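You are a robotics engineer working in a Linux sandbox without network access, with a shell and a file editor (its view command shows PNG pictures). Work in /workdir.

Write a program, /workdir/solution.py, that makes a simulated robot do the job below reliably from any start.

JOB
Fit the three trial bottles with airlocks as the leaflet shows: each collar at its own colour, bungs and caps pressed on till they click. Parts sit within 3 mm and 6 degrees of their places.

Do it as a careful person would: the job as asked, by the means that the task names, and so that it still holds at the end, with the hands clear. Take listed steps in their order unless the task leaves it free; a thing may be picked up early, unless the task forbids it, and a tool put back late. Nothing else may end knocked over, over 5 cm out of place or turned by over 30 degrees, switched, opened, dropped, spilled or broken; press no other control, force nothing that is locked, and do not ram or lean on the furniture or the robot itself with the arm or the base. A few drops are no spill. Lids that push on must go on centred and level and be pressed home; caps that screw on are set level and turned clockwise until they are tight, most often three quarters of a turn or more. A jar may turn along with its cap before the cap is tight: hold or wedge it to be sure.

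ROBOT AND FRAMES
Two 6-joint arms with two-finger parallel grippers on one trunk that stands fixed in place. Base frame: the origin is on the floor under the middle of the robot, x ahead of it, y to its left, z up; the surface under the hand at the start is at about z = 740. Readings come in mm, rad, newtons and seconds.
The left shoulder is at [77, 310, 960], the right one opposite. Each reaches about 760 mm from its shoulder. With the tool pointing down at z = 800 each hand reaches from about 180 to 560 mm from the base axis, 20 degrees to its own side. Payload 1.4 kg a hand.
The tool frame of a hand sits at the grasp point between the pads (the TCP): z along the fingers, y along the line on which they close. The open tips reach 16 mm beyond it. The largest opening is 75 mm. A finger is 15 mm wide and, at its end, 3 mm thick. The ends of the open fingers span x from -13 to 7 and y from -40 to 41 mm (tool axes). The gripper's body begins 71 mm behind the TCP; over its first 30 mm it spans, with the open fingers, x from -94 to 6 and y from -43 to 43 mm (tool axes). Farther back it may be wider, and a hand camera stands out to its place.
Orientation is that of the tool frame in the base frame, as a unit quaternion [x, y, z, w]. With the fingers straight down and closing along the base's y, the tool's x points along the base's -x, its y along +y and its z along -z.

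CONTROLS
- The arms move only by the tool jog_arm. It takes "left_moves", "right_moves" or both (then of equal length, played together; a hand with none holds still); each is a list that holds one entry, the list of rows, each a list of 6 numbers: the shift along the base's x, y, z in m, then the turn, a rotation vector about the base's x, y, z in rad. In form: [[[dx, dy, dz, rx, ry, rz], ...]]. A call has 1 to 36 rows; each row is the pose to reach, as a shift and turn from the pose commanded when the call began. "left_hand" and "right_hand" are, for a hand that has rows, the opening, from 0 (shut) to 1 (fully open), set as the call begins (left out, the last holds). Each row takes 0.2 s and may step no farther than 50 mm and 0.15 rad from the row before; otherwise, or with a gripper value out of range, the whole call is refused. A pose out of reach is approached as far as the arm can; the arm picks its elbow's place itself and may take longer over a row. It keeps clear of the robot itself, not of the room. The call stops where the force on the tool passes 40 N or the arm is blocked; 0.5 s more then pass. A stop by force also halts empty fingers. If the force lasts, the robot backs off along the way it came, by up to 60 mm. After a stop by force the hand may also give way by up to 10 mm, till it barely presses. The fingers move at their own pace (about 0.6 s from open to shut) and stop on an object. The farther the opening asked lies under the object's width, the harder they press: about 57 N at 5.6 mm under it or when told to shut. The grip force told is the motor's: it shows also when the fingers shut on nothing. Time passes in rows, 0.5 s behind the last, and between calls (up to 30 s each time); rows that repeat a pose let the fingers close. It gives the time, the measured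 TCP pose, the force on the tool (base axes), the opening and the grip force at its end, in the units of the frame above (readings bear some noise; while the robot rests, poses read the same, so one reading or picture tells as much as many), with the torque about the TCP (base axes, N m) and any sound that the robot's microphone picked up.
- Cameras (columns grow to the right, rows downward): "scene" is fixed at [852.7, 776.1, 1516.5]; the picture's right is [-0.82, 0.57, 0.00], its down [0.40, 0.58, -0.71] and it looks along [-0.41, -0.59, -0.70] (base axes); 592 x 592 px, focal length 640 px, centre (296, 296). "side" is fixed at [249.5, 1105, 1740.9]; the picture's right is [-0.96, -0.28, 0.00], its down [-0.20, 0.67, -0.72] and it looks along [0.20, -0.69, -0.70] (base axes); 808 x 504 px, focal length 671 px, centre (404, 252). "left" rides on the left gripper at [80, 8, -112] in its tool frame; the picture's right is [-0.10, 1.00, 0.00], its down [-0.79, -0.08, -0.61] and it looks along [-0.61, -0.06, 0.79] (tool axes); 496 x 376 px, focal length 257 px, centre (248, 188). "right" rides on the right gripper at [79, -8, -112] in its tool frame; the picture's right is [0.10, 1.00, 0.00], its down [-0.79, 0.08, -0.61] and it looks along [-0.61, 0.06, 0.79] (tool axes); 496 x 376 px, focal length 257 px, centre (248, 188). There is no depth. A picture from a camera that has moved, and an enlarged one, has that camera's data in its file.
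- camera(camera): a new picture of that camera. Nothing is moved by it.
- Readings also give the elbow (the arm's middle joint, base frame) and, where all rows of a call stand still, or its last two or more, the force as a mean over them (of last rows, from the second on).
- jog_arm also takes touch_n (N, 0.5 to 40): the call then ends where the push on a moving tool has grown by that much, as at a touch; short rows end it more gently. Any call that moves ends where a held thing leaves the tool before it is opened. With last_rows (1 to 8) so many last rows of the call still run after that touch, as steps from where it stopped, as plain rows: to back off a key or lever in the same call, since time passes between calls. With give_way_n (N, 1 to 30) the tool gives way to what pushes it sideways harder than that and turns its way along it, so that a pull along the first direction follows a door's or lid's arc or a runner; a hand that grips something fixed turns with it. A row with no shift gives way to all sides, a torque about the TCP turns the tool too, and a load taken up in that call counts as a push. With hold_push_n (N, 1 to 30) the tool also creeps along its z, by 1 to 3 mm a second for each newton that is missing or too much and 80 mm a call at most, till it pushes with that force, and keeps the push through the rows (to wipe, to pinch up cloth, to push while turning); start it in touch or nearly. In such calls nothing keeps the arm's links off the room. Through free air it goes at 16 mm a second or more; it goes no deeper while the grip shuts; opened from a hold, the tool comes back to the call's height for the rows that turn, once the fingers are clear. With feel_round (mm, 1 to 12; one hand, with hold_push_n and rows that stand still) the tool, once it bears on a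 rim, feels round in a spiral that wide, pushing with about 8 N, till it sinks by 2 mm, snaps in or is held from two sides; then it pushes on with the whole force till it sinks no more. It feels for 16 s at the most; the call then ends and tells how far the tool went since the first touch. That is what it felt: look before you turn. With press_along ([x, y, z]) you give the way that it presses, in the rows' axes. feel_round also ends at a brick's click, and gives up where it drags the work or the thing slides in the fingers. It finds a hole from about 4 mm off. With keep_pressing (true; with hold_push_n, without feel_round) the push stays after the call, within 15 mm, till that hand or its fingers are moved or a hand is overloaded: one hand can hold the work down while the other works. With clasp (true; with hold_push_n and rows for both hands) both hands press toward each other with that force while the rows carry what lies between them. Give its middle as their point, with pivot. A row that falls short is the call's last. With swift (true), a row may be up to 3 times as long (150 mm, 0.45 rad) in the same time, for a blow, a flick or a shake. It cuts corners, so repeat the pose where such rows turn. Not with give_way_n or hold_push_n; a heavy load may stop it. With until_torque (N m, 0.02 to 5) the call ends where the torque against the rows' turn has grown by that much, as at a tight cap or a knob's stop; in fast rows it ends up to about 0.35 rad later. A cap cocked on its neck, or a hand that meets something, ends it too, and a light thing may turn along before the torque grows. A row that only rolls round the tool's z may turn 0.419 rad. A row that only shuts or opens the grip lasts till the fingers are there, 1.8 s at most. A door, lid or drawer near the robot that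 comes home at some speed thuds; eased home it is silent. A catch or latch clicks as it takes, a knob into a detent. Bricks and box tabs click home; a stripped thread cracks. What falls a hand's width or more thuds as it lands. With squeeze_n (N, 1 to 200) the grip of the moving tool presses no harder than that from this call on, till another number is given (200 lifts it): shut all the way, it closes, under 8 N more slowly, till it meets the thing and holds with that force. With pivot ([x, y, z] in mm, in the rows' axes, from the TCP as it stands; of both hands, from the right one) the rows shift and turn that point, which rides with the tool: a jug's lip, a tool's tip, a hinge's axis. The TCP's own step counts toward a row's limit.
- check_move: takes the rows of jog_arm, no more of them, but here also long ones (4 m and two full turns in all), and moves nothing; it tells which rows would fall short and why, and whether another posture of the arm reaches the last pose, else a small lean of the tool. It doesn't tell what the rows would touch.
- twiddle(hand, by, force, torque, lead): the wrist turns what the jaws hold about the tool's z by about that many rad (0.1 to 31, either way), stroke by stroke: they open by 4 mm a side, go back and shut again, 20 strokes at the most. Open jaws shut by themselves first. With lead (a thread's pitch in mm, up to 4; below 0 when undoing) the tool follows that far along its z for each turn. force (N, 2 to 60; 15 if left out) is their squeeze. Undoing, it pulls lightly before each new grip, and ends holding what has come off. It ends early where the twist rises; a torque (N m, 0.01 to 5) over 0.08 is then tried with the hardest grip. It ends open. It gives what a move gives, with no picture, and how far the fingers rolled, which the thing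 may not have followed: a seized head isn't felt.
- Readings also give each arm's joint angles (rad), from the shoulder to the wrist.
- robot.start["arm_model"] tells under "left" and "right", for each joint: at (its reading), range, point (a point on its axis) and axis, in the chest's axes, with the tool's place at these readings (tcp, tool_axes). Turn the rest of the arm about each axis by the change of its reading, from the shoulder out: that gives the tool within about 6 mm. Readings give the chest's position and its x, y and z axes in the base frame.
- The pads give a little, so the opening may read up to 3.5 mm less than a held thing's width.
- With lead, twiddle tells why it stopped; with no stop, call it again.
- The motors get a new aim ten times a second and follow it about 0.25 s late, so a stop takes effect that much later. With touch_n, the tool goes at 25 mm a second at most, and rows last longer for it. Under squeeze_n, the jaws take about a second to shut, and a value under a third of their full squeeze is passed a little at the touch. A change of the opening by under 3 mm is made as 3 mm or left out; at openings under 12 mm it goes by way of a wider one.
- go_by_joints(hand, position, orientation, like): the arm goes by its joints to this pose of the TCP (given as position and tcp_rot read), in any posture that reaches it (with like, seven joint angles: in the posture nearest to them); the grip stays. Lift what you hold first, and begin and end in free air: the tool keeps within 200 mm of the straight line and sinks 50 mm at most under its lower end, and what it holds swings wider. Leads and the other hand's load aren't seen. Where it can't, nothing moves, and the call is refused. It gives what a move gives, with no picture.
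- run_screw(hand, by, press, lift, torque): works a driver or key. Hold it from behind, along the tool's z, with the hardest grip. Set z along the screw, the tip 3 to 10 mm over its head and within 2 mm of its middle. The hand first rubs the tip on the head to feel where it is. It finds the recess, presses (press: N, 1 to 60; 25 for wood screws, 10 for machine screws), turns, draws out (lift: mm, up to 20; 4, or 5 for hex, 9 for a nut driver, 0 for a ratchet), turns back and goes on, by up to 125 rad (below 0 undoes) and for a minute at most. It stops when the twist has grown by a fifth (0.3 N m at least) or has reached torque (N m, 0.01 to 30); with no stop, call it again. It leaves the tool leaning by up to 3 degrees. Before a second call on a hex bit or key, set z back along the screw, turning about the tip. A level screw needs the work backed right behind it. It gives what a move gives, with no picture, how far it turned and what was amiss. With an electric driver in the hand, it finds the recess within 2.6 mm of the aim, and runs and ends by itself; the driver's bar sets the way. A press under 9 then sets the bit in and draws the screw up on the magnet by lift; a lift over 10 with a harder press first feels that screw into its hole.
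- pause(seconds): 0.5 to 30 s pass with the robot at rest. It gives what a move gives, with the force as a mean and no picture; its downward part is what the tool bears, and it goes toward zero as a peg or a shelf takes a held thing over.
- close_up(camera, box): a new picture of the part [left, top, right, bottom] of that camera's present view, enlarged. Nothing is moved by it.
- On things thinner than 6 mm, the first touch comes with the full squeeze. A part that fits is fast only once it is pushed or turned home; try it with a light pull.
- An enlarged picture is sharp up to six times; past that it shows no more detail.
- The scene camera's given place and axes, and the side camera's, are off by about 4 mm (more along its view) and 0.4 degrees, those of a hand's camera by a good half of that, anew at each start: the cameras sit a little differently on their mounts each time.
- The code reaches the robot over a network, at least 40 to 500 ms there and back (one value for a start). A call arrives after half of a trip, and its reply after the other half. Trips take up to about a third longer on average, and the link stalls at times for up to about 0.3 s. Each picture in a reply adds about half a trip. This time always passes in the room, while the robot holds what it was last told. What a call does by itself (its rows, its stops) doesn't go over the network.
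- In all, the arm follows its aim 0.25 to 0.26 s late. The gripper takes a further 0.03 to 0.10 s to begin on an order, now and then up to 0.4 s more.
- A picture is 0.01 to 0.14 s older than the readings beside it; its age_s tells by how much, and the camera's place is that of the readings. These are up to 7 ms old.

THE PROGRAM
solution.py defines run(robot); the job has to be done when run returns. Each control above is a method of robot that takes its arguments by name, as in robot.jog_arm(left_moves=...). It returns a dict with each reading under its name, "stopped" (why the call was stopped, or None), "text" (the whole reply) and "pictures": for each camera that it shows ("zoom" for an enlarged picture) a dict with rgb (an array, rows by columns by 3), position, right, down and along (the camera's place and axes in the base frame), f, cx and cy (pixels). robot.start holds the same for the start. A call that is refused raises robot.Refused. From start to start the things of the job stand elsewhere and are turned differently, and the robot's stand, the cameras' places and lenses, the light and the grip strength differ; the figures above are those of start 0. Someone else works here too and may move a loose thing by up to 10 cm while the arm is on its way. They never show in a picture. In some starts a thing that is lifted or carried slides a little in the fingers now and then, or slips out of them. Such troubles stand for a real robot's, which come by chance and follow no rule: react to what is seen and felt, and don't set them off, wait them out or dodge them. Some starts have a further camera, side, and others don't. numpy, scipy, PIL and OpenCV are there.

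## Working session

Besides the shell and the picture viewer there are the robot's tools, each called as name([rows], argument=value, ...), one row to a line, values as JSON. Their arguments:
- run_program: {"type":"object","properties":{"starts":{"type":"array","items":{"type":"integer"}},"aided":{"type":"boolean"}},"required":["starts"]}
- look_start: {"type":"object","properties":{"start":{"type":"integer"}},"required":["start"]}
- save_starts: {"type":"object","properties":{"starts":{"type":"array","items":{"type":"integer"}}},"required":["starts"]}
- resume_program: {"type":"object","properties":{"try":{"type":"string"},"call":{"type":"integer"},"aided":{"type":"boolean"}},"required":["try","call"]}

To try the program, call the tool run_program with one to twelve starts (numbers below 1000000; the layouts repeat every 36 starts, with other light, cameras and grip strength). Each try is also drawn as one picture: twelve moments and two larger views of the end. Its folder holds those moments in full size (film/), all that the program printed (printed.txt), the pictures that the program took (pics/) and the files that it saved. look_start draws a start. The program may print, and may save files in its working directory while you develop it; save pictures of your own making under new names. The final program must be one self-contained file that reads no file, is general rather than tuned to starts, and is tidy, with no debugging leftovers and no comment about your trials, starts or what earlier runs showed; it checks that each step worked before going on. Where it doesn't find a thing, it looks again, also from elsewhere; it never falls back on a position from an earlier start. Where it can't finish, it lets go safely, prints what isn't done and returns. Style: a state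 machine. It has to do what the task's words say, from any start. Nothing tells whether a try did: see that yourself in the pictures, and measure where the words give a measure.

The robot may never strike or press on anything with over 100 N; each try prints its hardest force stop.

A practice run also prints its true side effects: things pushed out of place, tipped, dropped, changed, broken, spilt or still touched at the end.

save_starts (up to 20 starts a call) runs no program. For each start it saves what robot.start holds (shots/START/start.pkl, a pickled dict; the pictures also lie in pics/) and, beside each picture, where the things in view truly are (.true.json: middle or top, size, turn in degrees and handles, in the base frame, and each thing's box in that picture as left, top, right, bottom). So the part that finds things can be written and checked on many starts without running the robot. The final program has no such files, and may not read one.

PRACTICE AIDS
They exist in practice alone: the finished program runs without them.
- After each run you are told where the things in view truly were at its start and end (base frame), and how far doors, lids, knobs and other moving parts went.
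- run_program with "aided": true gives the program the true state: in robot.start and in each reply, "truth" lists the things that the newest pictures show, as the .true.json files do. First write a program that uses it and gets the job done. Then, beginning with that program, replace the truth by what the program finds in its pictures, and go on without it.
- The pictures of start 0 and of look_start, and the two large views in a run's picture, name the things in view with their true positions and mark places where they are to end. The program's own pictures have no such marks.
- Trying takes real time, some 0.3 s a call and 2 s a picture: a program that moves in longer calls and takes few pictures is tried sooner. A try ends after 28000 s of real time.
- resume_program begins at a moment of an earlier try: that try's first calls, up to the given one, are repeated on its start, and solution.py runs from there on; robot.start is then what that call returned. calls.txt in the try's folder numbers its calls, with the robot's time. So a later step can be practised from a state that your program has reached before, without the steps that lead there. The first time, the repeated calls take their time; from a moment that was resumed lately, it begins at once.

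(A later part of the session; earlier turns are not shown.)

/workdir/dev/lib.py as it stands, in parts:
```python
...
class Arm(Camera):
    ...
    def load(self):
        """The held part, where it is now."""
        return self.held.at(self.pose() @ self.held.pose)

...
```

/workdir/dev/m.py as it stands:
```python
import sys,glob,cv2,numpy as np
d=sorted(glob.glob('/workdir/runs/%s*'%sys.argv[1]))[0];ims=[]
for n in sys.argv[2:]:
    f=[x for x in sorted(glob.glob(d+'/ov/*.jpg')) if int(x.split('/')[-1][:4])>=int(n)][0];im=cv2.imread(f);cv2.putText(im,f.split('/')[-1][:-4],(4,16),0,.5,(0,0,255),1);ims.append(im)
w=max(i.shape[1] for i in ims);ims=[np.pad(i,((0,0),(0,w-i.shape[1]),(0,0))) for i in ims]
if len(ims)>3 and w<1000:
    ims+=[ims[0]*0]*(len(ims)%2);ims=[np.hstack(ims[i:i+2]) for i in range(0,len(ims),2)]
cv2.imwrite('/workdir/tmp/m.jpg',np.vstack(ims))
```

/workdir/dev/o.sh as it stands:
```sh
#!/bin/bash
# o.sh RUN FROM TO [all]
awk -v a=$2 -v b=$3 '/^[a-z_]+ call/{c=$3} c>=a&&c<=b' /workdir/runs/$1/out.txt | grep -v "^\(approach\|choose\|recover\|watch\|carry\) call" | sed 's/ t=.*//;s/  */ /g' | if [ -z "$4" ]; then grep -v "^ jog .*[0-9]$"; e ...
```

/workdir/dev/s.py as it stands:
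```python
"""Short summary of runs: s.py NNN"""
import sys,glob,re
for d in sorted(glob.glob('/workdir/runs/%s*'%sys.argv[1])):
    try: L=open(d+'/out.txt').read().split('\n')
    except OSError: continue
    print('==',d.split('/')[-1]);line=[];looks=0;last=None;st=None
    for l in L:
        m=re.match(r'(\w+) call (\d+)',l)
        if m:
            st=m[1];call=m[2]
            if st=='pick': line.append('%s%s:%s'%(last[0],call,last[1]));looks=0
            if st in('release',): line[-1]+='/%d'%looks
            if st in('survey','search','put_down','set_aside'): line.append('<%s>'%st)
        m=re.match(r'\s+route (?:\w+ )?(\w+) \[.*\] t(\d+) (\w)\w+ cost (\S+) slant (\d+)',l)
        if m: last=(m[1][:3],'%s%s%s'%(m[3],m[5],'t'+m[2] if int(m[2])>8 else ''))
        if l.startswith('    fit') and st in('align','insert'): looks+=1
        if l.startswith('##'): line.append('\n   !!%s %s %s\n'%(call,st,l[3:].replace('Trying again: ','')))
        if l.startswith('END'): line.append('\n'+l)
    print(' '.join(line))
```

run_program(starts=[36,37,38,40,41,43], aided=true)

```text
start 36: the program ran to its end; ended at 1822 s after 946 calls; force stops 0; side effects: none; picture: runs/039_start36/film.png
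truly, at the start (base frame, mm): trial bottle stand middle [524.0, 170.0, 755.0], turned -30.0 degrees; amber bottle middle [606.0, 539.0, 800.0], turned -34.0 degrees; red collar middle [528.0, 461.0, 755.0], turned -32.0 degrees; airlock body middle [661.0, -193.0, 771.0], turned 138.0 degrees; airlock bell middle [534.0, -158.0, 763.0], turned 35.0 degrees; amber bottle middle [622.0, 439.0, 800.0], turned -164.0 degrees; yellow collar middle [530.0, 361.0, 755.0], turned -175.0 degrees; airlock body middle [629.0, -77.0, 771.0], turned 98.0 degrees; airlock bell middle [496.0, -207.0, 763.0], turned -63.0 degrees; amber bottle middle [632.0, 346.0, 800.0], turned -5.0 degrees; green collar middle [498.0, 537.0, 755.0], turned -88.0 degrees; airlock body middle [437.0, -117.0, 781.0], turned -131.0 degrees; airlock bell middle [652.0, 8.0, 753.0], turned 117.0 degrees; bung middle [347.0, 552.0, 756.0], turned 90.0 degrees; airlock cap middle [432.0, -26.0, 755.0], turned -120.0 degrees; bung middle [361.0, 394.0, 754.0], turned -95.0 degrees
truly, at the end (base frame, mm): trial bottle stand middle [524.0, 170.0, 755.0], turned -30.0 degrees; amber bottle middle [454.0, 216.0, 800.0], turned -81.0 degrees; red collar middle [453.0, 215.0, 835.0], turned 129.0 degrees; airlock body middle [454.0, 216.0, 872.0], turned 165.0 degrees; airlock bell middle [598.0, 132.0, 882.0], turned 18.0 degrees; amber bottle middle [599.0, 132.0, 800.0], turned 161.0 degrees; yellow collar middle [527.0, 173.0, 835.0], turned 1.0 degrees; airlock body middle [599.0, 131.0, 872.0], turned 130.0 degrees; airlock bell middle [454.0, 216.0, 882.0], turned -34.0 degrees; amber bottle middle [526.0, 172.0, 800.0], turned -20.0 degrees; green collar middle [599.0, 132.0, 835.0], turned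 -139.0 degrees; airlock body middle [527.0, 172.0, 872.0], turned -102.0 degrees; airlock bell middle [527.0, 172.0, 882.0], turned 114.0 degrees; bung middle [599.0, 132.0, 850.0], turned -106.0 degrees; airlock cap middle [454.0, 216.0, 901.0], turned -90.0 degrees; bung middle [526.0, 172.0, 850.0], turned 134.0 degrees
Trying again: the bottle slipped out of the grip.
Trying again: the bottle slipped out of the grip.
Trying again: the yellow collar would not go in.
Trying again: the fingers did not get round the yellow collar.
Trying again: the bung sits badly in the grip.
Trying again: the bell sits badly in the grip.
Trying again: the bell is not where it was.

start 37: the program ran to its end; ended at 1451 s after 753 calls; force stops 0; side effects: none; picture: runs/039_start37/film.png
truly, at the start (base frame, mm): trial bottle stand middle [591.0, 207.0, 755.0], turned -83.0 degrees; amber bottle middle [611.0, 591.0, 800.0], turned 16.0 degrees; red collar middle [526.0, 486.0, 755.0], turned -87.0 degrees; airlock body middle [533.0, -168.0, 781.0], turned -174.0 degrees; airlock bell middle [654.0, -122.0, 753.0], turned 50.0 degrees; amber bottle middle [646.0, 494.0, 800.0], turned 170.0 degrees; yellow collar middle [503.0, 393.0, 755.0], turned -142.0 degrees; airlock body middle [434.0, -192.0, 758.0], turned -124.0 degrees; airlock bell middle [347.0, 62.0, 753.0], turned -110.0 degrees; amber bottle middle [651.0, 401.0, 800.0], turned -159.0 degrees; green collar middle [494.0, 588.0, 755.0], turned -35.0 degrees; airlock body middle [509.0, -34.0, 765.0], turned -92.0 degrees; airlock bell middle [647.0, -163.0, 753.0], turned 131.0 degrees; bung middle [407.0, 579.0, 762.0], turned -121.0 degrees; airlock cap middle [346.0, 12.0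, 745.0], turned 8.0 degrees; bung middle [346.0, 482.0, 752.0], turned -31.0 degrees
truly, at the end (base frame, mm): trial bottle stand middle [591.0, 207.0, 755.0], turned -83.0 degrees; amber bottle middle [595.0, 209.0, 800.0], turned 8.0 degrees; red collar middle [585.0, 291.0, 835.0], turned -65.0 degrees; airlock body middle [585.0, 291.0, 872.0], turned -140.0 degrees; airlock bell middle [605.0, 124.0, 882.0], turned 88.0 degrees; amber bottle middle [606.0, 124.0, 800.0], turned 133.0 degrees; yellow collar middle [595.0, 208.0, 835.0], turned 164.0 degrees; airlock body middle [606.0, 123.0, 872.0], turned -159.0 degrees; airlock bell middle [585.0, 290.0, 882.0], turned -73.0 degrees; amber bottle middle [585.0, 291.0, 800.0], turned -167.0 degrees; green collar middle [606.0, 124.0, 835.0], turned -87.0 degrees; airlock body middle [594.0, 208.0, 872.0], turned 170.0 degrees; airlock bell middle [593.0, 208.0, 882.0], turned -175.0 degrees; bung middle [585.0, 291.0, 850.0], turned -160.0 degrees; airlock cap middle [606.0, 123.0, 901.0], turned 59.0 degrees; bung middle [606.0, 124.0, 850.0], turned -98.0 degrees

start 38: the program ran to its end; ended at 1301 s after 735 calls; force stops 0; side effects: none; picture: runs/039_start38/film.png
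truly, at the start (base frame, mm): trial bottle stand middle [476.0, 153.0, 755.0], turned 43.0 degrees; amber bottle middle [547.0, 499.0, 800.0], turned -91.0 degrees; red collar middle [498.0, 405.0, 755.0], turned -172.0 degrees; airlock body middle [581.0, -243.0, 771.0], turned 121.0 degrees; airlock bell middle [296.0, -9.0, 753.0], turned 7.0 degrees; amber bottle middle [622.0, 431.0, 790.0], turned 49.0 degrees; yellow collar middle [477.0, 315.0, 755.0], turned 161.0 degrees; airlock body middle [614.0, 105.0, 756.0], turned 17.0 degrees; airlock bell middle [608.0, -150.0, 753.0], turned 1.0 degrees; amber bottle middle [662.0, 329.0, 777.0], turned 83.0 degrees; green collar middle [481.0, 484.0, 755.0], turned 157.0 degrees; airlock body middle [592.0, -79.0, 771.0], turned 88.0 degrees; airlock bell middle [304.0, -196.0, 753.0], turned 135.0 degrees; bung middle [357.0, 536.0, 762.0], turned 90.0 degrees; airlock cap middle [317.0, -71.0, 751.0], turned 156.0 degrees; bung middle [381.0, 420.0, 762.0], turned -91.0 degrees
truly, at the end (base frame, mm): trial bottle stand middle [476.0, 153.0, 755.0], turned 43.0 degrees; amber bottle middle [474.0, 156.0, 800.0], turned -140.0 degrees; red collar middle [412.0, 98.0, 835.0], turned 50.0 degrees; airlock body middle [411.0, 99.0, 872.0], turned 164.0 degrees; airlock bell middle [474.0, 155.0, 882.0], turned 38.0 degrees; amber bottle middle [411.0, 99.0, 800.0], turned 1.0 degrees; yellow collar middle [475.0, 157.0, 835.0], turned 38.0 degrees; airlock body middle [536.0, 212.0, 872.0], turned -122.0 degrees; airlock bell middle [412.0, 99.0, 882.0], turned 32.0 degrees; amber bottle middle [536.0, 212.0, 800.0], turned 16.0 degrees; green collar middle [536.0, 213.0, 835.0], turned 125.0 degrees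; airlock body middle [474.0, 156.0, 872.0], turned 98.0 degrees; airlock bell middle [537.0, 212.0, 882.0], turned 174.0 degrees; bung middle [411.0, 99.0, 850.0], turned 12.0 degrees; airlock cap middle [411.0, 99.0, 901.0], turned -65.0 degrees; bung middle [474.0, 156.0, 850.0], turned -123.0 degrees
Trying again: the bell is upside down.
Trying again: the bell sits badly in the grip.

start 40: the program ran to its end; ended at 1245 s after 727 calls; force stops 0; side effects: none; picture: runs/039_start40/film.png
truly, at the start (base frame, mm): trial bottle stand middle [359.0, 217.0, 755.0], turned -36.0 degrees; amber bottle middle [571.0, 526.0, 790.0], turned 164.0 degrees; red collar middle [403.0, 495.0, 755.0], turned -90.0 degrees; airlock body middle [261.0, 61.0, 771.0], turned -100.0 degrees; airlock bell middle [379.0, -36.0, 763.0], turned 2.0 degrees; amber bottle middle [488.0, 495.0, 800.0], turned -90.0 degrees; yellow collar middle [388.0, 379.0, 755.0], turned -48.0 degrees; airlock body middle [446.0, -149.0, 781.0], turned 76.0 degrees; airlock bell middle [390.0, 35.0, 763.0], turned 0.0 degrees; amber bottle middle [511.0, 391.0, 800.0], turned 5.0 degrees; green collar middle [387.0, 608.0, 755.0], turned 32.0 degrees; airlock body middle [491.0, 129.0, 755.0], turned 174.0 degrees; airlock bell middle [573.0, -156.0, 753.0], turned -169.0 degrees; bung middle [318.0, 608.0, 762.0], turned -136.0 degrees; airlock cap middle [332.0, -5.0, 755.0], turned -89.0 degrees; bung middle [302.0, 468.0, 762.0], turned -67.0 degrees
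truly, at the end (base frame, mm): trial bottle stand middle [359.0, 217.0, 755.0], turned -36.0 degrees; amber bottle middle [362.0, 220.0, 800.0], turned -156.0 degrees; red collar middle [295.0, 269.0, 835.0], turned -126.0 degrees; airlock body middle [295.0, 269.0, 872.0], turned -47.0 degrees; airlock bell middle [295.0, 268.0, 882.0], turned 41.0 degrees; amber bottle middle [294.0, 269.0, 800.0], turned -111.0 degrees; yellow collar middle [363.0, 220.0, 835.0], turned -116.0 degrees; airlock body middle [430.0, 171.0, 872.0], turned 98.0 degrees; airlock bell middle [362.0, 218.0, 882.0], turned 24.0 degrees; amber bottle middle [430.0, 171.0, 800.0], turned -32.0 degrees; green collar middle [430.0, 171.0, 835.0], turned 129.0 degrees; airlock body middle [362.0, 220.0, 872.0], turned 84.0 degrees; airlock bell middle [430.0, 170.0, 882.0], turned -115.0 degrees; bung middle [430.0, 171.0, 850.0], turned 158.0 degrees; airlock cap middle [295.0, 269.0, 901.0], turned -5.0 degrees; bung middle [294.0, 269.0, 850.0], turned -103.0 degrees
Trying again: the bottle is not where it was.

start 41: the program ran to its end; ended at 1133 s after 656 calls; force stops 0; side effects: none; picture: runs/039_start41/film.png
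truly, at the start (base frame, mm): trial bottle stand middle [433.0, 77.0, 755.0], turned 155.0 degrees; amber bottle middle [542.0, 435.0, 800.0], turned 176.0 degrees; red collar middle [445.0, 335.0, 755.0], turned 84.0 degrees; airlock body middle [471.0, -311.0, 781.0], turned 120.0 degrees; airlock bell middle [600.0, -324.0, 753.0], turned 78.0 degrees; amber bottle middle [549.0, 350.0, 800.0], turned -157.0 degrees; yellow collar middle [453.0, 274.0, 755.0], turned -85.0 degrees; airlock body middle [452.0, -95.0, 771.0], turned 75.0 degrees; airlock bell middle [305.0, -205.0, 753.0], turned 104.0 degrees; amber bottle middle [526.0, 262.0, 800.0], turned 111.0 degrees; green collar middle [394.0, 453.0, 755.0], turned -22.0 degrees; airlock body middle [368.0, -343.0, 771.0], turned 4.0 degrees; airlock bell middle [624.0, -129.0, 753.0], turned 99.0 degrees; bung middle [323.0, 410.0, 762.0], turned -166.0 degrees; airlock cap middle [343.0, -112.0, 753.0], turned -165.0 degrees; bung middle [338.0, 331.0, 762.0], turned -59.0 degrees
truly, at the end (base frame, mm): trial bottle stand middle [433.0, 77.0, 755.0], turned 155.0 degrees; amber bottle middle [507.0, 37.0, 800.0], turned 120.0 degrees; red collar middle [506.0, 37.0, 835.0], turned 41.0 degrees; airlock body middle [432.0, 74.0, 872.0], turned 153.0 degrees; airlock bell middle [432.0, 74.0, 882.0], turned 121.0 degrees; amber bottle middle [355.0, 110.0, 800.0], turned 161.0 degrees; yellow collar middle [433.0, 74.0, 835.0], turned -20.0 degrees; airlock body middle [355.0, 110.0, 872.0], turned 78.0 degrees; airlock bell middle [355.0, 110.0, 882.0], turned 123.0 degrees; amber bottle middle [432.0, 74.0, 800.0], turned 69.0 degrees; green collar middle [355.0, 111.0, 835.0], turned -47.0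 degrees; airlock body middle [507.0, 37.0, 872.0], turned 8.0 degrees; airlock bell middle [507.0, 37.0, 882.0], turned 134.0 degrees; bung middle [507.0, 37.0, 850.0], turned 122.0 degrees; airlock cap middle [355.0, 110.0, 901.0], turned 110.0 degrees; bung middle [432.0, 74.0, 850.0], turned -100.0 degrees

start 43: the program ran to its end; ended at 1274 s after 720 calls; force stops 0; side effects: none; picture: runs/039_start43/film.png
truly, at the start (base frame, mm): trial bottle stand middle [473.0, 154.0, 755.0], turned -78.0 degrees; amber bottle middle [613.0, 531.0, 800.0], turned -95.0 degrees; red collar middle [532.0, 464.0, 755.0], turned -4.0 degrees; airlock body middle [515.0, -179.0, 781.0], turned -145.0 degrees; airlock bell middle [449.0, -17.0, 763.0], turned 164.0 degrees; amber bottle middle [648.0, 451.0, 800.0], turned 104.0 degrees; yellow collar middle [514.0, 377.0, 755.0], turned -95.0 degrees; airlock body middle [667.0, -225.0, 771.0], turned 88.0 degrees; airlock bell middle [445.0, -129.0, 763.0], turned 156.0 degrees; amber bottle middle [623.0, 341.0, 800.0], turned -140.0 degrees; green collar middle [541.0, 552.0, 755.0], turned -126.0 degrees; airlock body middle [677.0, -178.0, 771.0], turned 177.0 degrees; airlock bell middle [654.0, -31.0, 753.0], turned -172.0 degrees; bung middle [429.0, 537.0, 763.0], turned 90.0 degrees; airlock cap middle [359.0, -55.0, 745.0], turned -34.0 degrees; bung middle [441.0, 464.0, 763.0], turned -95.0 degrees
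truly, at the end (base frame, mm): trial bottle stand middle [473.0, 154.0, 755.0], turned -78.0 degrees; amber bottle middle [460.0, 237.0, 800.0], turned -129.0 degrees; red collar middle [460.0, 238.0, 835.0], turned -23.0 degrees; airlock body middle [495.0, 72.0, 872.0], turned -119.0 degrees; airlock bell middle [478.0, 154.0, 882.0], turned -168.0 degrees; amber bottle middle [495.0, 72.0, 800.0], turned 86.0 degrees; yellow collar middle [478.0, 155.0, 835.0], turned -115.0 degrees; airlock body middle [477.0, 155.0, 872.0], turned 101.0 degrees; airlock bell middle [495.0, 71.0, 882.0], turned 164.0 degrees; amber bottle middle [477.0, 155.0, 800.0], turned -160.0 degrees; green collar middle [496.0, 72.0, 835.0], turned -174.0 degrees; airlock body middle [460.0, 238.0, 872.0], turned -156.0 degrees; airlock bell middle [462.0, 237.0, 882.0], turned -130.0 degrees; bung middle [460.0, 237.0, 850.0], turned 41.0 degrees; airlock cap middle [460.0, 238.0, 901.0], turned -23.0 degrees; bung middle [477.0, 155.0, 850.0], turned -129.0 degrees
```

```bash
cd /workdir/dev; python3 s.py 039; grep -c ERR ../runs/039_start36/out.txt
```

```text
== 039_start36
<survey> bot82:l35/7 bot117:l35 
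   !!117 pick the bottle slipped out of the grip.
 <search> bot137:l35 
   !!143 carry the bottle slipped out of the grip.
 <search> bot159:l35/5 bot189:l35/4 col218:l0/4 col246:l11 
   !!334 insert the yellow collar would not go in.
 <set_aside> <put_down> col351:l35 
   !!351 pick the fingers did not get round the yellow collar.
 <survey> col399:l23/6 col427:l35/4 bun454:l11/4 bun493:l45t62/4 bun536:l65t90 
   !!541 carry the bung sits badly in the grip.
 <set_aside> <put_down> bun554:r65t61/3 bod596:l23/4 bod628:r54/6 bod671:l54/5 bel708:l45/4 bel741:l45 
   !!745 carry the bell sits badly in the grip.
 <set_aside> <put_down> bel762:r54/4 
   !!790 approach the bell is not where it was.
 <search> bel807:l45/4 cap840:l24t30/3 cap874:l11/4 cap912:l45/3 
END fitted 18 hitches 0 real=1934 cpu=422
== 039_start37
<survey> bot81:l35/4 bot107:l45/5 bot137:l45/4 col163:l23/5 col192:l35/4 col218:l35/4 bun244:l23/6 bun290:l35/5 bun334:l35/4 bod370:l45/4 bod403:r65t67/5 bod441:l35t89/6 bel485:l35/3 bel514:r35 <put_down> bel532:l35/4 bel567:r35 <put_down> bel585:l45/6 cap626:l36t23/5 cap666:l35/6 cap709:l35/6 
END fitted 18 hitches 0 real=1645 cpu=399
== 039_start38
<survey> bot82:l23/4 bot108:l35/4 bot134:l105t73 <put_down> bot153:l65t91/4 col179:l0/4 col207:l0/5 col237:l11/4 bun265:l11/4 bun304:l11/3 bun341:l23/3 bod377:r35/4 bod414:l45/4 bod444:l54t89/5 bel475:l11 
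   !!483 align the bell is upside down.
 <set_aside> 
   !!485 carry the bell sits badly in the grip.
 <set_aside> <put_down> <survey> bel537:r35/3 bel568:l23/3 bel594:l23/3 cap619:l11t17/3 cap656:l11/5 cap704:l35/3 
END fitted 18 hitches 0 real=1450 cpu=300
== 039_start40
<survey> bot81:l11/5 bot112:l11/4 
   !!134 approach the bottle is not where it was.
 <search> bot149:l45/4 col175:l0/4 col200:l0/5 col227:l0/4 bun255:l0/4 bun292:l11/3 bun328:l11/3 bod363:l11/5 bod394:l35/6 bod436:l89t89 <put_down> bod450:l54t90/4 bel483:l11/3 bel508:l11/6 bel542:r45/4 cap581:l11/7 cap630:l11/5 cap675:l23/7 
END fitted 18 hitches 0 real=1489 cpu=344
== 039_start41
<survey> bot80:l11/4 bot106:l11/4 bot132:l23/4 col157:l0/4 col182:l0/4 col205:l23/5 bun234:l11/3 bun267:l11/4 bun304:l23/3 bod342:l23/4 bod377:r35/4 bod410:r35/4 bel443:l23/4 bel477:r35/5 bel514:r45/3 cap544:r23t27/4 cap586:r35/3 cap623:r35/3 
END fitted 18 hitches 0 real=1286 cpu=278
== 039_start43
<survey> bot83:l35/4 bot111:l45/4 bot138:l45/5 col167:l11/5 col198:l0/4 col229:l23/5 bun260:l11/4 bun299:l11/4 bun340:l23/3 bod378:r35/5 bod412:r45/7 bod455:r65/5 bel490:l23/4 bel524:l35/5 bel561:r45 <put_down> bel577:l23/4 cap611:r35t18/3 cap644:l11/4 cap683:l23/4 
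END fitted 18 hitches 0 real=1455 cpu=332
100
```

```bash
cd /workdir/dev; ./o.sh 039_start36 82 145 ; ./o.sh 039_start36 246 352 | cut -c1-150
```

```text
pick call 82
 regard 87 bottle d [-0. -0.3 0.6 -0. 0.2 0. ]
align call 89
 fit 91 v2 bottle m0.42/856 stand m0.75/1389 rel [-1.6 1.8 44.1] 0.9deg base [ 2.2 -0.8 -0.7] ERR [0.2 0.2 1.1] tilt 1
 fit 94 v2 bottle m0.48/849 stand m0.65/1295 rel [ 0.9 1.2 27.9] 1.6deg base [ 0.5 -0.8 -0.6] ERR [-0. 0.8 0.9] tilt 1
 fit 97 v2 bottle m0.35/836 stand m0.68/1260 rel [-1.9 0.6 26.8] 1.5deg base [0.8 0.4 0.2] ERR [-1.1 1. 1.8] tilt 0
 fit 100 v2 bottle m0.49/849 stand m0.68/1319 rel [ 1.9 0.1 26.9] 1.3deg base [-1. -1. 0.3] ERR [-0.2 0.5 1.9] tilt 1
 fit 103 v2 bottle m0.45/840 stand m0.70/1299 rel [-0.1 0.3 28.6] 0.2deg base [ 0.2 0.1 -0.4] ERR [-0.3 0.7 1.6] tilt 0
insert call 103
 fit 106 v2 bottle m0.45/594 stand m0.64/1245 rel [-0.2 0.1 11.1] 0.5deg base [ 0.4 -0.1 -0.1] ERR [0.7 0.4 2.1] tilt 0
 fit 109 v2 bottle m0.51/559 stand m0.54/1245 rel [ 0.4 -1.3 1.7] 1.1deg base [ 0. 1.5 -0.4] ERR [ 0.6 -0.2 1.6] tilt 0
release call 109
check call 111
 fit 113 v2 bottle m0.45/1473 stand m0.67/1478 rel [ 0.6 -0.4 0.1] 0.4deg base [-0.1 -1.6 1.9] ERR [0.4 1. 0.2] tilt 0
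 route bottle [617.1 439.7 799.6] t0 left cost 3.0 slant 36 tilt 36 back 105 trim [0. 0. 0.] -> ('bottle', 'green')
 fit 117 v2 bottle m0.55/1745 d [ 2.9 3. -0.9 -0.1 0.3 -9.3]
 route bottle [617.1 439.7 799.6] t0 left cost 3.5 slant 35 tilt 35 back 105 trim [-2.9 -3. 1. ] -> ('bottle', 'green')
pick call 117
 jog 123 l [622.5 439.9 848.4] lag [-5.2 -0.8 -1. ] F [4.7 0.3 0.2] w 25.5 24.0 stopped in row 7 (left hand): the held thing left the tool; the commanded pose is now the measured one
## Trying again: the bottle slipped out of the grip.
search call 125
 found 6 bottle [615 437 800] t0 0.57
 route bottle [614.7 437.1 799.6] t0 left cost 3.0 slant 36 tilt 36 back 105 trim [0. 0. 0.] -> ('bottle', 'green')
 fit 137 v2 bottle m0.54/1750 d [ 1.6 3. -0.5 -0.1 0.2 -0.4]
 route bottle [614.7 437.1 799.6] t0 left cost 3.4 slant 35 tilt 35 back 105 trim [-1.6 -3. 0.5] -> ('bottle', 'green')
pick call 137
 regard 144 bottle d [0. 0. 0. 0. 0. 0.]
 jog 145 l [618.3 213.7 850.1] lag [-21. -80.8 7.9] F [-1.8 0.1 -0.8] w 5.5 0.0 stopped in row 7 (left hand): the held thing left the tool; the commanded pose is now the measured one
## Trying again: the bottle slipped out of the grip.
pick call 246
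 regard 251 yellow collar d [0. 0. 0. 0. 0. 0.]
align call 253
 fit 255 v2 yellow collar m0.66/648 bottle m0.49/1138 rel [-5.2 1.7 36.8] 1.5deg base [ 0.7 -2.7 0.4] ERR [-0.1 0.1 1.3] tilt 2
 fit 258 v2 yellow collar m0.68/648 bottle m0.48/951 rel [-0.1 0.1 26.4] 0.3deg base [ 0. -0.3 0.4] ERR [-0. -0.5 0.9] tilt 1
insert call 258
 regard 261 yellow collar d [ 0.7 -0.2 -0.4 0.5 -8. -0.1]
 fit 261 v2 yellow collar m0.71/696 bottle m0.44/918 rel [ 0.4 -0. 15.9] 9.1deg base [-1.6 0.4 -0.9] ERR [ 0.7 -0.1 0.4] tilt 8
align call 264
 fit 267 v3 yellow collar m0.57/845 bottle m0.45/1681 rel [ 1.4 -1. 27.5] 9.0deg base [0.1 0.8 0.3] ERR [ 0.5 -0.1 0. ] tilt 9
 regard 271 yellow collar d [ 0. -0.6 -0.8 0.3 3.8 -0. ]
 fit 271 v3 yellow collar m0.72/841 bottle m0.46/1586 rel [-2.5 0.7 22.8] 4.3deg base [ 1.6 -1.8 1.8] ERR [0.5 1. 0.3] tilt 5
 fit 275 v3 yellow collar m0.68/809 bottle m0.41/1717 rel [ 3. -2.1 28.7] 2.3deg base [-2.7 0.6 -1.7] ERR [ 0.4 1.2 -0.8] tilt 0
 fit 278 v2 yellow collar m0.68/855 bottle m0.42/1151 rel [-1.6 2.4 24.3] 1.5deg base [ 1.1 -1.2 2.4] ERR [ 0.3 1.3 -0.2] tilt 2
 fit 281 v2 yellow collar m0.67/683 bottle m0.43/1133 rel [-0.6 0.8 26.2] 0.3deg base [-0.2 -1.1 0.2] ERR [-0.5 0.8 -0.3] tilt 1
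insert call 281
 regard 284 yellow collar d [-0.1 -0.2 0.6 0.6 -5.4 -0.1]
 fit 284 v2 yellow collar m0.74/735 bottle m0.41/949 rel [-2.7 1.8 16.9] 5.2deg base [ 0.1 -1.2 -1.1] ERR [ 0.2 1.2 -1.6] tilt 6
align call 286
 fit 288 v2 yellow collar m0.64/699 bottle m0.41/1160 rel [-0.3 0.7 23. ] 5.2deg base [ 0.3 -0.3 1. ] ERR [-0.5 0.7 -0.5] tilt 6
 fit 291 v2 yellow collar m0.62/688 bottle m0.39/1284 rel [17.9 -3.8 20.7] 3.8deg base [ 2.7 -1.4 3.2] ERR [ 0.3 0.3 -0.8] tilt 4
 fit 295 v3 yellow collar m0.67/855 bottle m0.45/1930 rel [11.3 -3.2 35.5] 2.6deg base [-2.8 -0.4 -4.6] ERR [0.5 1.1 1. ] tilt 3
 fit 299 v3 yellow collar m0.68/865 bottle m0.46/1688 rel [-6.3 1.1 27.4] 2.4deg base [-1.6 0.6 1.5] ERR [ 0.1 1.1 -1.1] tilt 2
 fit 302 v2 yellow collar m0.75/867 bottle m0.53/984 rel [-19.4 7.1 30.6] 5.2deg base [ 0.6 -1.3 -1.1] ERR [0.6 1.5 0.1] tilt 5
 fit 305 v2 yellow collar m0.65/694 bottle m0.47/1173 rel [-1.8 0.4 26.6] 1.0deg base [ 0.2 0.2 -0.2] ERR [0.2 0.3 0.1] tilt 1
 fit 308 v2 yellow collar m0.66/696 bottle m0.45/1184 rel [-0.9 0.9 24.5] 0.3deg base [-0.3 -0.1 0.6] ERR [ 0.1 0.8 -0. ] tilt 0
insert call 308
 fit 311 v2 yellow collar m0.67/742 bottle m0.45/958 rel [-2.7 1.2 17.8] 2.8deg base [-0.3 0.2 -0.2] ERR [ 0.4 -0.9 -1.7] tilt 3
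align call 313
 fit 315 v2 yellow collar m0.66/701 bottle m0.47/1195 rel [-1. 0.2 22.8] 2.6deg base [ 0.6 1.2 -0.4] ERR [0. 0.1 0.3] tilt 2
 fit 319 v3 yellow collar m0.60/944 bottle m0.38/1914 rel [21.7 -5.2 26.5] 5.9deg base [ 3.8 -2.4 0.1] ERR [-0.2 0.5 2. ] tilt 5
 jog 320 l [517.3 178.3 877.2] lag [-22. 5.6 -0.5] F [ 7.3 -0.4 -3. ] w 40.0 11.1 left hand out of reach, approached as far as the arm can: row 4 (row
 fit 323 v3 yellow collar m0.64/887 bottle m0.44/1692 rel [-3. 1.6 28.3] 1.5deg base [-3.7 2. 0.4] ERR [-0.2 0.6 1.8] tilt 1
 fit 327 v3 yellow collar m0.73/1019 bottle m0.52/1661 rel [-20.5 6.6 33.8] 4.5deg base [-0.5 -0.9 -0.1] ERR [0.5 1. 0.3] tilt 4
 fit 330 v2 yellow collar m0.63/696 bottle m0.45/1186 rel [-2. -0.3 24.6] 0.5deg base [0.9 0.7 0.7] ERR [0.1 0.7 0.1] tilt 1
 fit 334 v3 yellow collar m0.64/878 bottle m0.45/1643 rel [-1. -0.4 27.1] 0.7deg base [ 0.2 -1.1 0.7] ERR [ 0.2 -0. -0.4] tilt 0
insert call 334
 regard 337 yellow collar d [ -1.3 -0.6 -0.9 0.5 -10.4 0. ]
 fit 337 v2 yellow collar m0.77/750 bottle m0.42/953 rel [-4.1 0.7 15.9] 9.0deg base [-0.9 -0.5 -0.4] ERR [-0.1 1.3 -1.6] tilt 9
## Trying again: the yellow collar would not go in.
set_aside call 338
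 regard 340 yellow collar d [-0.2 0.4 -0.3 0.2 -0.6 0. ]
put_down call 343
 route yellow collar [394.6 62.6 745.5] t0 left cost 7.6 slant 35 tilt 35 back 53 trim [0. 0. 0.] -> ('yellow collar', 'yellow')
 fit 351 v2 yellow collar m0.72/1052 d [-5.4 0.1 0. -0.3 -0.2 -0.6]
 route yellow collar [394.6 62.6 745.5] t0 left cost 8.7 slant 35 tilt 35 back 53 trim [ 5.4 -0.1 -0. ] -> ('yellow collar', 'yellow')
pick call 351
## Trying again: the fingers did not get round the yellow collar.
```

```bash
cd /workdir/dev; grep "jog 320" ../runs/039_start36/out.txt | cut -c1-400; python3 - <<'E'
import pickle,numpy as np
np.set_printoptions(precision=1,suppress=True,linewidth=200)
for n,st,fn,an,q0,a0,path,q1 in pickle.load(open('/workdir/runs/039_start36/jogs.pkl','rb')):
    if 252<n<338 and an=='left': print(n,st,fn,'aim',path[-1]*57.3,'got',q1*57.3,'lag',(path[-1]-q1)*57.3,'max4',path[:,3].max()*57.3)
E
```

```text
    jog 320 l [517.3 178.3 877.2] lag [-22.    5.6  -0.5] F [ 7.3 -0.4 -3. ] w 40.0 11.1 left hand out of reach, approached as far as the arm can: row 4 (row 4: joint 4 at its end (1 is at the shoulder); short by 8.0 mm and 0.035 rad)
253 carry descend aim [-16.3  48.4  56.1  61.6  -1.2   0.9] got [-16.2  48.9  55.6  62.4  -0.5   1.6] lag [-0.1 -0.4  0.5 -0.8 -0.6 -0.7] max4 65.79938883916662
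256 align descend aim [-16.4  48.2  58.8  57.7  -1.5   0.8] got [-16.3  49.   57.6  59.1  -0.8   1.6] lag [-0.1 -0.8  1.1 -1.3 -0.7 -0.8] max4 61.77130368635138
259 insert creep aim [-16.5  48.6  61.7  54.5  -1.5   0.8] got [-16.4  48.7  61.   55.6  -0.9   1.6] lag [-0.1 -0.1  0.7 -1.1 -0.7 -0.8] max4 56.916076631013105
262 insert creep aim [-16.5  48.2  58.2  58.4  -1.5   0.8] got [-16.3  48.5  57.9  58.3  -0.8   1.7] lag [-0.1 -0.2  0.3  0.1 -0.7 -0.9] max4 58.353412317905885
263 insert descend aim [-16.5  48.3  59.2  57.3  -1.5   0.8] got [-16.3  48.   59.4  57.5  -0.8   1.5] lag [-0.1  0.3 -0.2 -0.3 -0.7 -0.7] max4 61.26763518782388
268 align descend aim [-16.8  64.7  29.1  79.9  -2.6   0.6] got [-16.7  64.9  29.   80.3  -1.9   1.2] lag [-0.  -0.2  0.  -0.4 -0.6 -0.6] max4 89.5701300214809
272 align descend aim [-16.6  56.   44.4  69.1  -2.1   0.7] got [-16.7  56.2  44.6  69.3  -1.7   1.6] lag [ 0.  -0.2 -0.2 -0.3 -0.5 -0.9] max4 78.92313565220354
276 align descend aim [-15.5  55.5  45.8  68.7   0.2   1.5] got [-15.4  55.5  46.1  68.8   1.    2.1] lag [-0.1 -0.1 -0.4 -0.1 -0.8 -0.6] max4 73.38269501503609
279 align descend aim [-15.9  54.5  47.1  67.5  -0.5   1.2] got [-15.9  54.6  47.4  67.6   0.1   2. ] lag [-0.  -0.1 -0.3 -0.1 -0.6 -0.8] max4 72.09516775856535
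282 insert creep aim [-16.   54.5  50.5  64.   -0.5   1.2] got [-15.9  53.8  51.2  64.7   0.1   1.8] lag [-0.   0.7 -0.6 -0.6 -0.6 -0.7] max4 66.58360365573631
285 insert creep aim [-16.   54.6  46.4  68.   -0.5   1.2] got [-15.9  54.1  47.1  67.1   0.1   1.9] lag [-0.1  0.5 -0.7  0.9 -0.6 -0.8] max4 68.00570780276531
286 insert descend aim [-16.   54.5  47.7  66.8  -0.5   1.2] got [-15.8  54.4  48.6  66.4   0.2   2. ] lag [-0.1  0.2 -0.9  0.4 -0.7 -0.9] max4 71.34461548543432
289 align descend aim [-16.   69.2  19.   86.1  -0.8   1.2] got [-15.9  68.7  20.8  80.2   0.1   2. ] lag [-0.2  0.5 -1.8  5.8 -0.9 -0.8] max4 90.91111530242445
292 align descend aim [-16.6  67.7  20.7  89.3  -2.2   0.8] got [-16.8  65.9  23.9  80.9  -1.8   1.3] lag [ 0.1  1.9 -3.3  8.4 -0.4 -0.5] max4 95.535290197274
296 align descend aim [-16.5  65.7  27.   87.7  -1.7   1. ] got [-16.4  65.2  27.4  82.8  -0.9   1.9] lag [-0.   0.5 -0.5  4.9 -0.8 -0.9] max4 97.86478276522729
300 align descend aim [-16.   63.5  31.1  83.7  -0.7   1.4] got [-16.   63.3  30.9  83.6  -0.3   1.9] lag [ 0.1  0.2  0.1  0.1 -0.5 -0.6] max4 94.48116147260816
303 align descend aim [-16.3  61.8  34.4  76.9  -1.4   1. ] got [-16.4  62.1  33.6  77.5  -0.7   1.8] lag [ 0.1 -0.3  0.7 -0.7 -0.6 -0.8] max4 83.98064556933697
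306 align descend aim [-16.5  61.6  34.6  76.4  -2.    0.8] got [-16.5  61.7  34.6  76.7  -1.5   1.3] lag [ 0.  -0.1 -0.  -0.3 -0.5 -0.5] max4 83.6715084952699
309 insert creep aim [-16.5  60.8  39.2  72.6  -2.    0.8] got [-16.6  60.1  39.5  73.5  -1.5   1.3] lag [ 0.   0.8 -0.3 -0.9 -0.5 -0.5] max4 75.38412444375776
312 insert creep aim [-16.5  62.   33.3  77.3  -2.    0.8] got [-16.6  61.1  34.6  76.2  -1.6   1.3] lag [ 0.1  0.8 -1.2  1.2 -0.4 -0.5] max4 77.32162989755902
313 insert descend aim [-16.5  61.6  35.2  75.8  -2.    0.8] got [-16.4  62.2  34.4  76.7  -1.2   1.7] lag [-0.1 -0.6  0.9 -0.9 -0.8 -0.8] max4 81.99665314033432
316 align descend aim [-16.7  71.6  15.   88.5  -2.7   0.6] got [-16.7  70.   17.8  80.7  -2.1   1.3] lag [-0.   1.6 -2.8  7.8 -0.6 -0.7] max4 90.38992236180299
320 align descend aim [-17.1  73.7  11.2  96.   -3.4   0.3] got [-16.6  65.5  26.6  82.2  -2.    1.2] lag [ -0.5   8.3 -15.3  13.7  -1.3  -0.9] max4 97.83681394535606
324 align descend aim [-16.8  62.6  32.4  77.8  -2.2   1.1] got [-16.7  62.4  32.5  83.1  -1.9   1.9] lag [-0.1  0.2 -0.1 -5.3 -0.4 -0.8] max4 86.41233821466265
328 align descend aim [-16.6  63.3  31.8  73.2  -1.8   1.1] got [-16.6  63.5  31.   79.   -1.5   1.9] lag [ 0.  -0.2  0.8 -5.8 -0.3 -0.8] max4 82.21401711131904
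331 align descend aim [-16.7  63.8  30.4  73.8  -2.1   1.1] got [-16.7  64.7  28.   80.5  -1.7   1.8] lag [ 0.1 -0.9  2.4 -6.7 -0.4 -0.7] max4 83.64986793292051
335 insert creep aim [-16.7  62.   37.6  68.4  -2.1   1.1] got [-16.8  61.6  37.   75.2  -1.9   1.8] lag [ 0.1  0.4  0.6 -6.8 -0.3 -0.7] max4 72.56341584531414
```

```bash
cd /workdir/dev; ./o.sh 039_start36 530 556 | cut -c1-150; ./o.sh 039_start36 735 808 | cut -c1-150; ./o.sh 039_start38 468 540 | cut -c1-250;  python3 m.py 039_start36 351 745 790
```

```text
check call 532
 route bung [341.2 556.4 757.1] t90 left cost 13.6 slant 65 tilt 25 back 57 trim [0. 0. 0.] -> ('bung', 'green')
 fit 536 v2 bung m0.63/820 d [ 1.4 3.1 0.1 11.8 0.1 0.8]
 route bung [341.2 556.4 757. ] t90 left cost 14.3 slant 65 tilt 25 back 57 trim [-1.4 -3.1 -0.2] -> ('bung', 'green')
pick call 536
 regard 542 bung d [ 0.9 -0.2 -0.7 0.2 -0.8 0.1]
## Trying again: the bung sits badly in the grip.
set_aside call 542
 regard 543 bung d [-0.1 0. -0.1 0.1 -0. -0. ]
put_down call 545
 route bung [394.6 62.6 754. ] t62 right cost 6.3 slant 65 tilt 2 back 64 trim [0. 0. 0.] -> ('bung', 'green')
 fit 554 v2 bung m0.69/801 d [ 2.5 -0.2 -0.6 -0.5 1.3 -0.7]
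 route bung [394.6 62.6 754.1] t61 right cost 7.2 slant 65 tilt 3 back 64 trim [-2.5 0.2 0.7] -> ('bung', 'green')
pick call 554
 route bell [ 487.8 -204.9 762.6] t0 left cost 10.2 slant 45 tilt 44 back 48 trim [0. 0. 0.] -> ('bell', 'green')
 fit 741 v2 bell m0.74/366 d [ 2.2 -1.6 4.5 -0.5 -0.6 0.8]
 route bell [ 487.8 -204.9 762.5] t0 left cost 10.9 slant 45 tilt 45 back 48 trim [-2.2 1.6 -4.6] -> ('bell', 'green')
pick call 741
 regard 746 bell d [-6.2 -0. -5. 0.3 3.3 -0.3]
## Trying again: the bell sits badly in the grip.
set_aside call 746
 regard 747 bell d [-1. -0.2 2. -0. -4.4 0. ]
put_down call 749
 route bell [ 454.6 -117.4 762.5] t0 left cost 9.7 slant 23 tilt 23 back 45 trim [0. 0. 0.] -> ('bell', 'red')
 fit 757 v2 bell m0.72/374 d [ 3.2 -2.7 3.3 -0.2 0. 0.1]
 fit 762 v2 bell m0.83/293 d [ 3. -1.4 -2.2 0. -0.1 0. ]
 route bell [ 454.6 -117.4 762.5] t0 right cost 11.0 slant 54 tilt 54 back 49 trim [-3. 1.4 2.2] -> ('bell', 'red')
pick call 762
 regard 767 bell d [0. 0. 0. 0. 0. 0.]
align call 770
 fit 773 v3 bell m0.74/421 body m0.42/2866 rel [-3.5 -2.8 42.9] 1.5deg base [ 1.8 -1.1 1.3] ERR [0.5 0.4 0. ] tilt 2
 fit 777 v3 bell m0.66/420 body m0.44/2782 rel [ 0.4 1.1 41.2] 0.3deg base [-0. 0.4 0.2] ERR [0.4 0.2 0.3] tilt 1
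insert call 777
 fit 781 v3 bell m0.65/421 body m0.44/2952 rel [ 0.4 0.9 28.3] 0.6deg base [-0.3 0.1 -1.1] ERR [0.3 0. 0.4] tilt 0
 fit 785 v3 bell m0.64/420 body m0.42/2977 rel [ 0.5 1. 25.7] 0.5deg base [ 0.7 -0.5 -0.3] ERR [0.5 0.1 0.8] tilt 0
release call 785
check call 787
 fit 790 v3 bell m0.77/546 body m0.42/2942 rel [ 0.6 0.9 -0.1] 0.3deg base [ 0.6 -0.4 1. ] ERR [ 0.5 -0. 0. ] tilt 0
 route bell [ 526.3 -155.9 762.6] t0 right cost 20.8 slant 45 tilt 45 back 54 trim [0. 0. 0.] -> [ 0. 0. 1. 469.6 62.6 752.8]
 fit 795 v2 bell m0.25/364 d [-5.1 4.5 7.8 -0.5 10.1 -0. ]
## Trying again: the bell is not where it was.
search call 795
 found 6 bell [ 522 -108 763] t1 0.69
 route bell [ 522.3 -107.8 762.5] t1 left cost 7.9 slant 45 tilt 45 back 48 trim [0. 0. 0.] -> ('bell', 'green')
 fit 807 v2 bell m0.84/348 d [-0.5 0.7 3.3 0.3 0.7 0.6]
 route bell [ 522.3 -107.8 762.5] t0 left cost 9.2 slant 45 tilt 45 back 48 trim [ 0.5 -0.7 -3.3] -> ('bell', 'green')
pick call 807
check call 468
 fit 470 v2 body m0.45/1183 bung m0.47/1397 rel [0.4 0.3 0.1] 1.3deg base [0.1 2.7 1.8]
 route bell [296.3 -8.2 752.7] t0 left cost 4.2 slant 11 tilt 12 back 44 trim [0. 0. 0.] -> ('bell', 'red')
 fit 475 v2 bell m0.75/382 d [-0.7 -3.3 1.4 0.2 0.7 -0.1]
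 route bell [296.3 -8.2 752.8] t0 left cost 4.9 slant 11 tilt 11 back 44 trim [ 0.7 3.3 -1.4] -> ('bell', 'red')
pick call 475
 regard 480 bell d [0. 0. 0. 0. 0. 0.]
align call 483
 fit 485 v2 bell m0.67/259 body m0.46/2200 rel [-1.8 0.6 51.9] 0.8deg base [ 0. -1.5 0.5] ERR [ 0.3 0.6 -1. ] tilt 1
## Trying again: the bell is upside down.
set_aside call 485
 regard 486 bell d [-0.6 -0.3 2.2 -0.3 4.3 0.1]
## Trying again: the bell sits badly in the grip.
set_aside call 486
 regard 487 bell d [ 0.2 -0. -0.4 -0. -0.1 0. ]
put_down call 490
survey call 494
 found 29 bell [ 611 -150 753] t0 0.67; bell [ 306 -196 753] t0 0.65; cap [ 445 -192 756] t2 0.71; cap [384 -90 755] t1 0.68; cap [317 -73 752] t17 0.65; bell [469 403 762] t0 0.64
 route bell [ 610.7 -150.3 752.8] t0 right cost 6.3 slant 35 tilt 35 back 47 trim [0. 0. 0.] -> ('bell', 'red')
 fit 537 v2 bell m0.86/350 d [ 2. 0.1 -0.3 0.4 -0.4 -1.6]
 route bell [ 610.7 -150.3 752.8] t0 right cost 6.4 slant 35 tilt 35 back 47 trim [-2. -0.1 0.3] -> ('bell', 'red')
pick call 537
```

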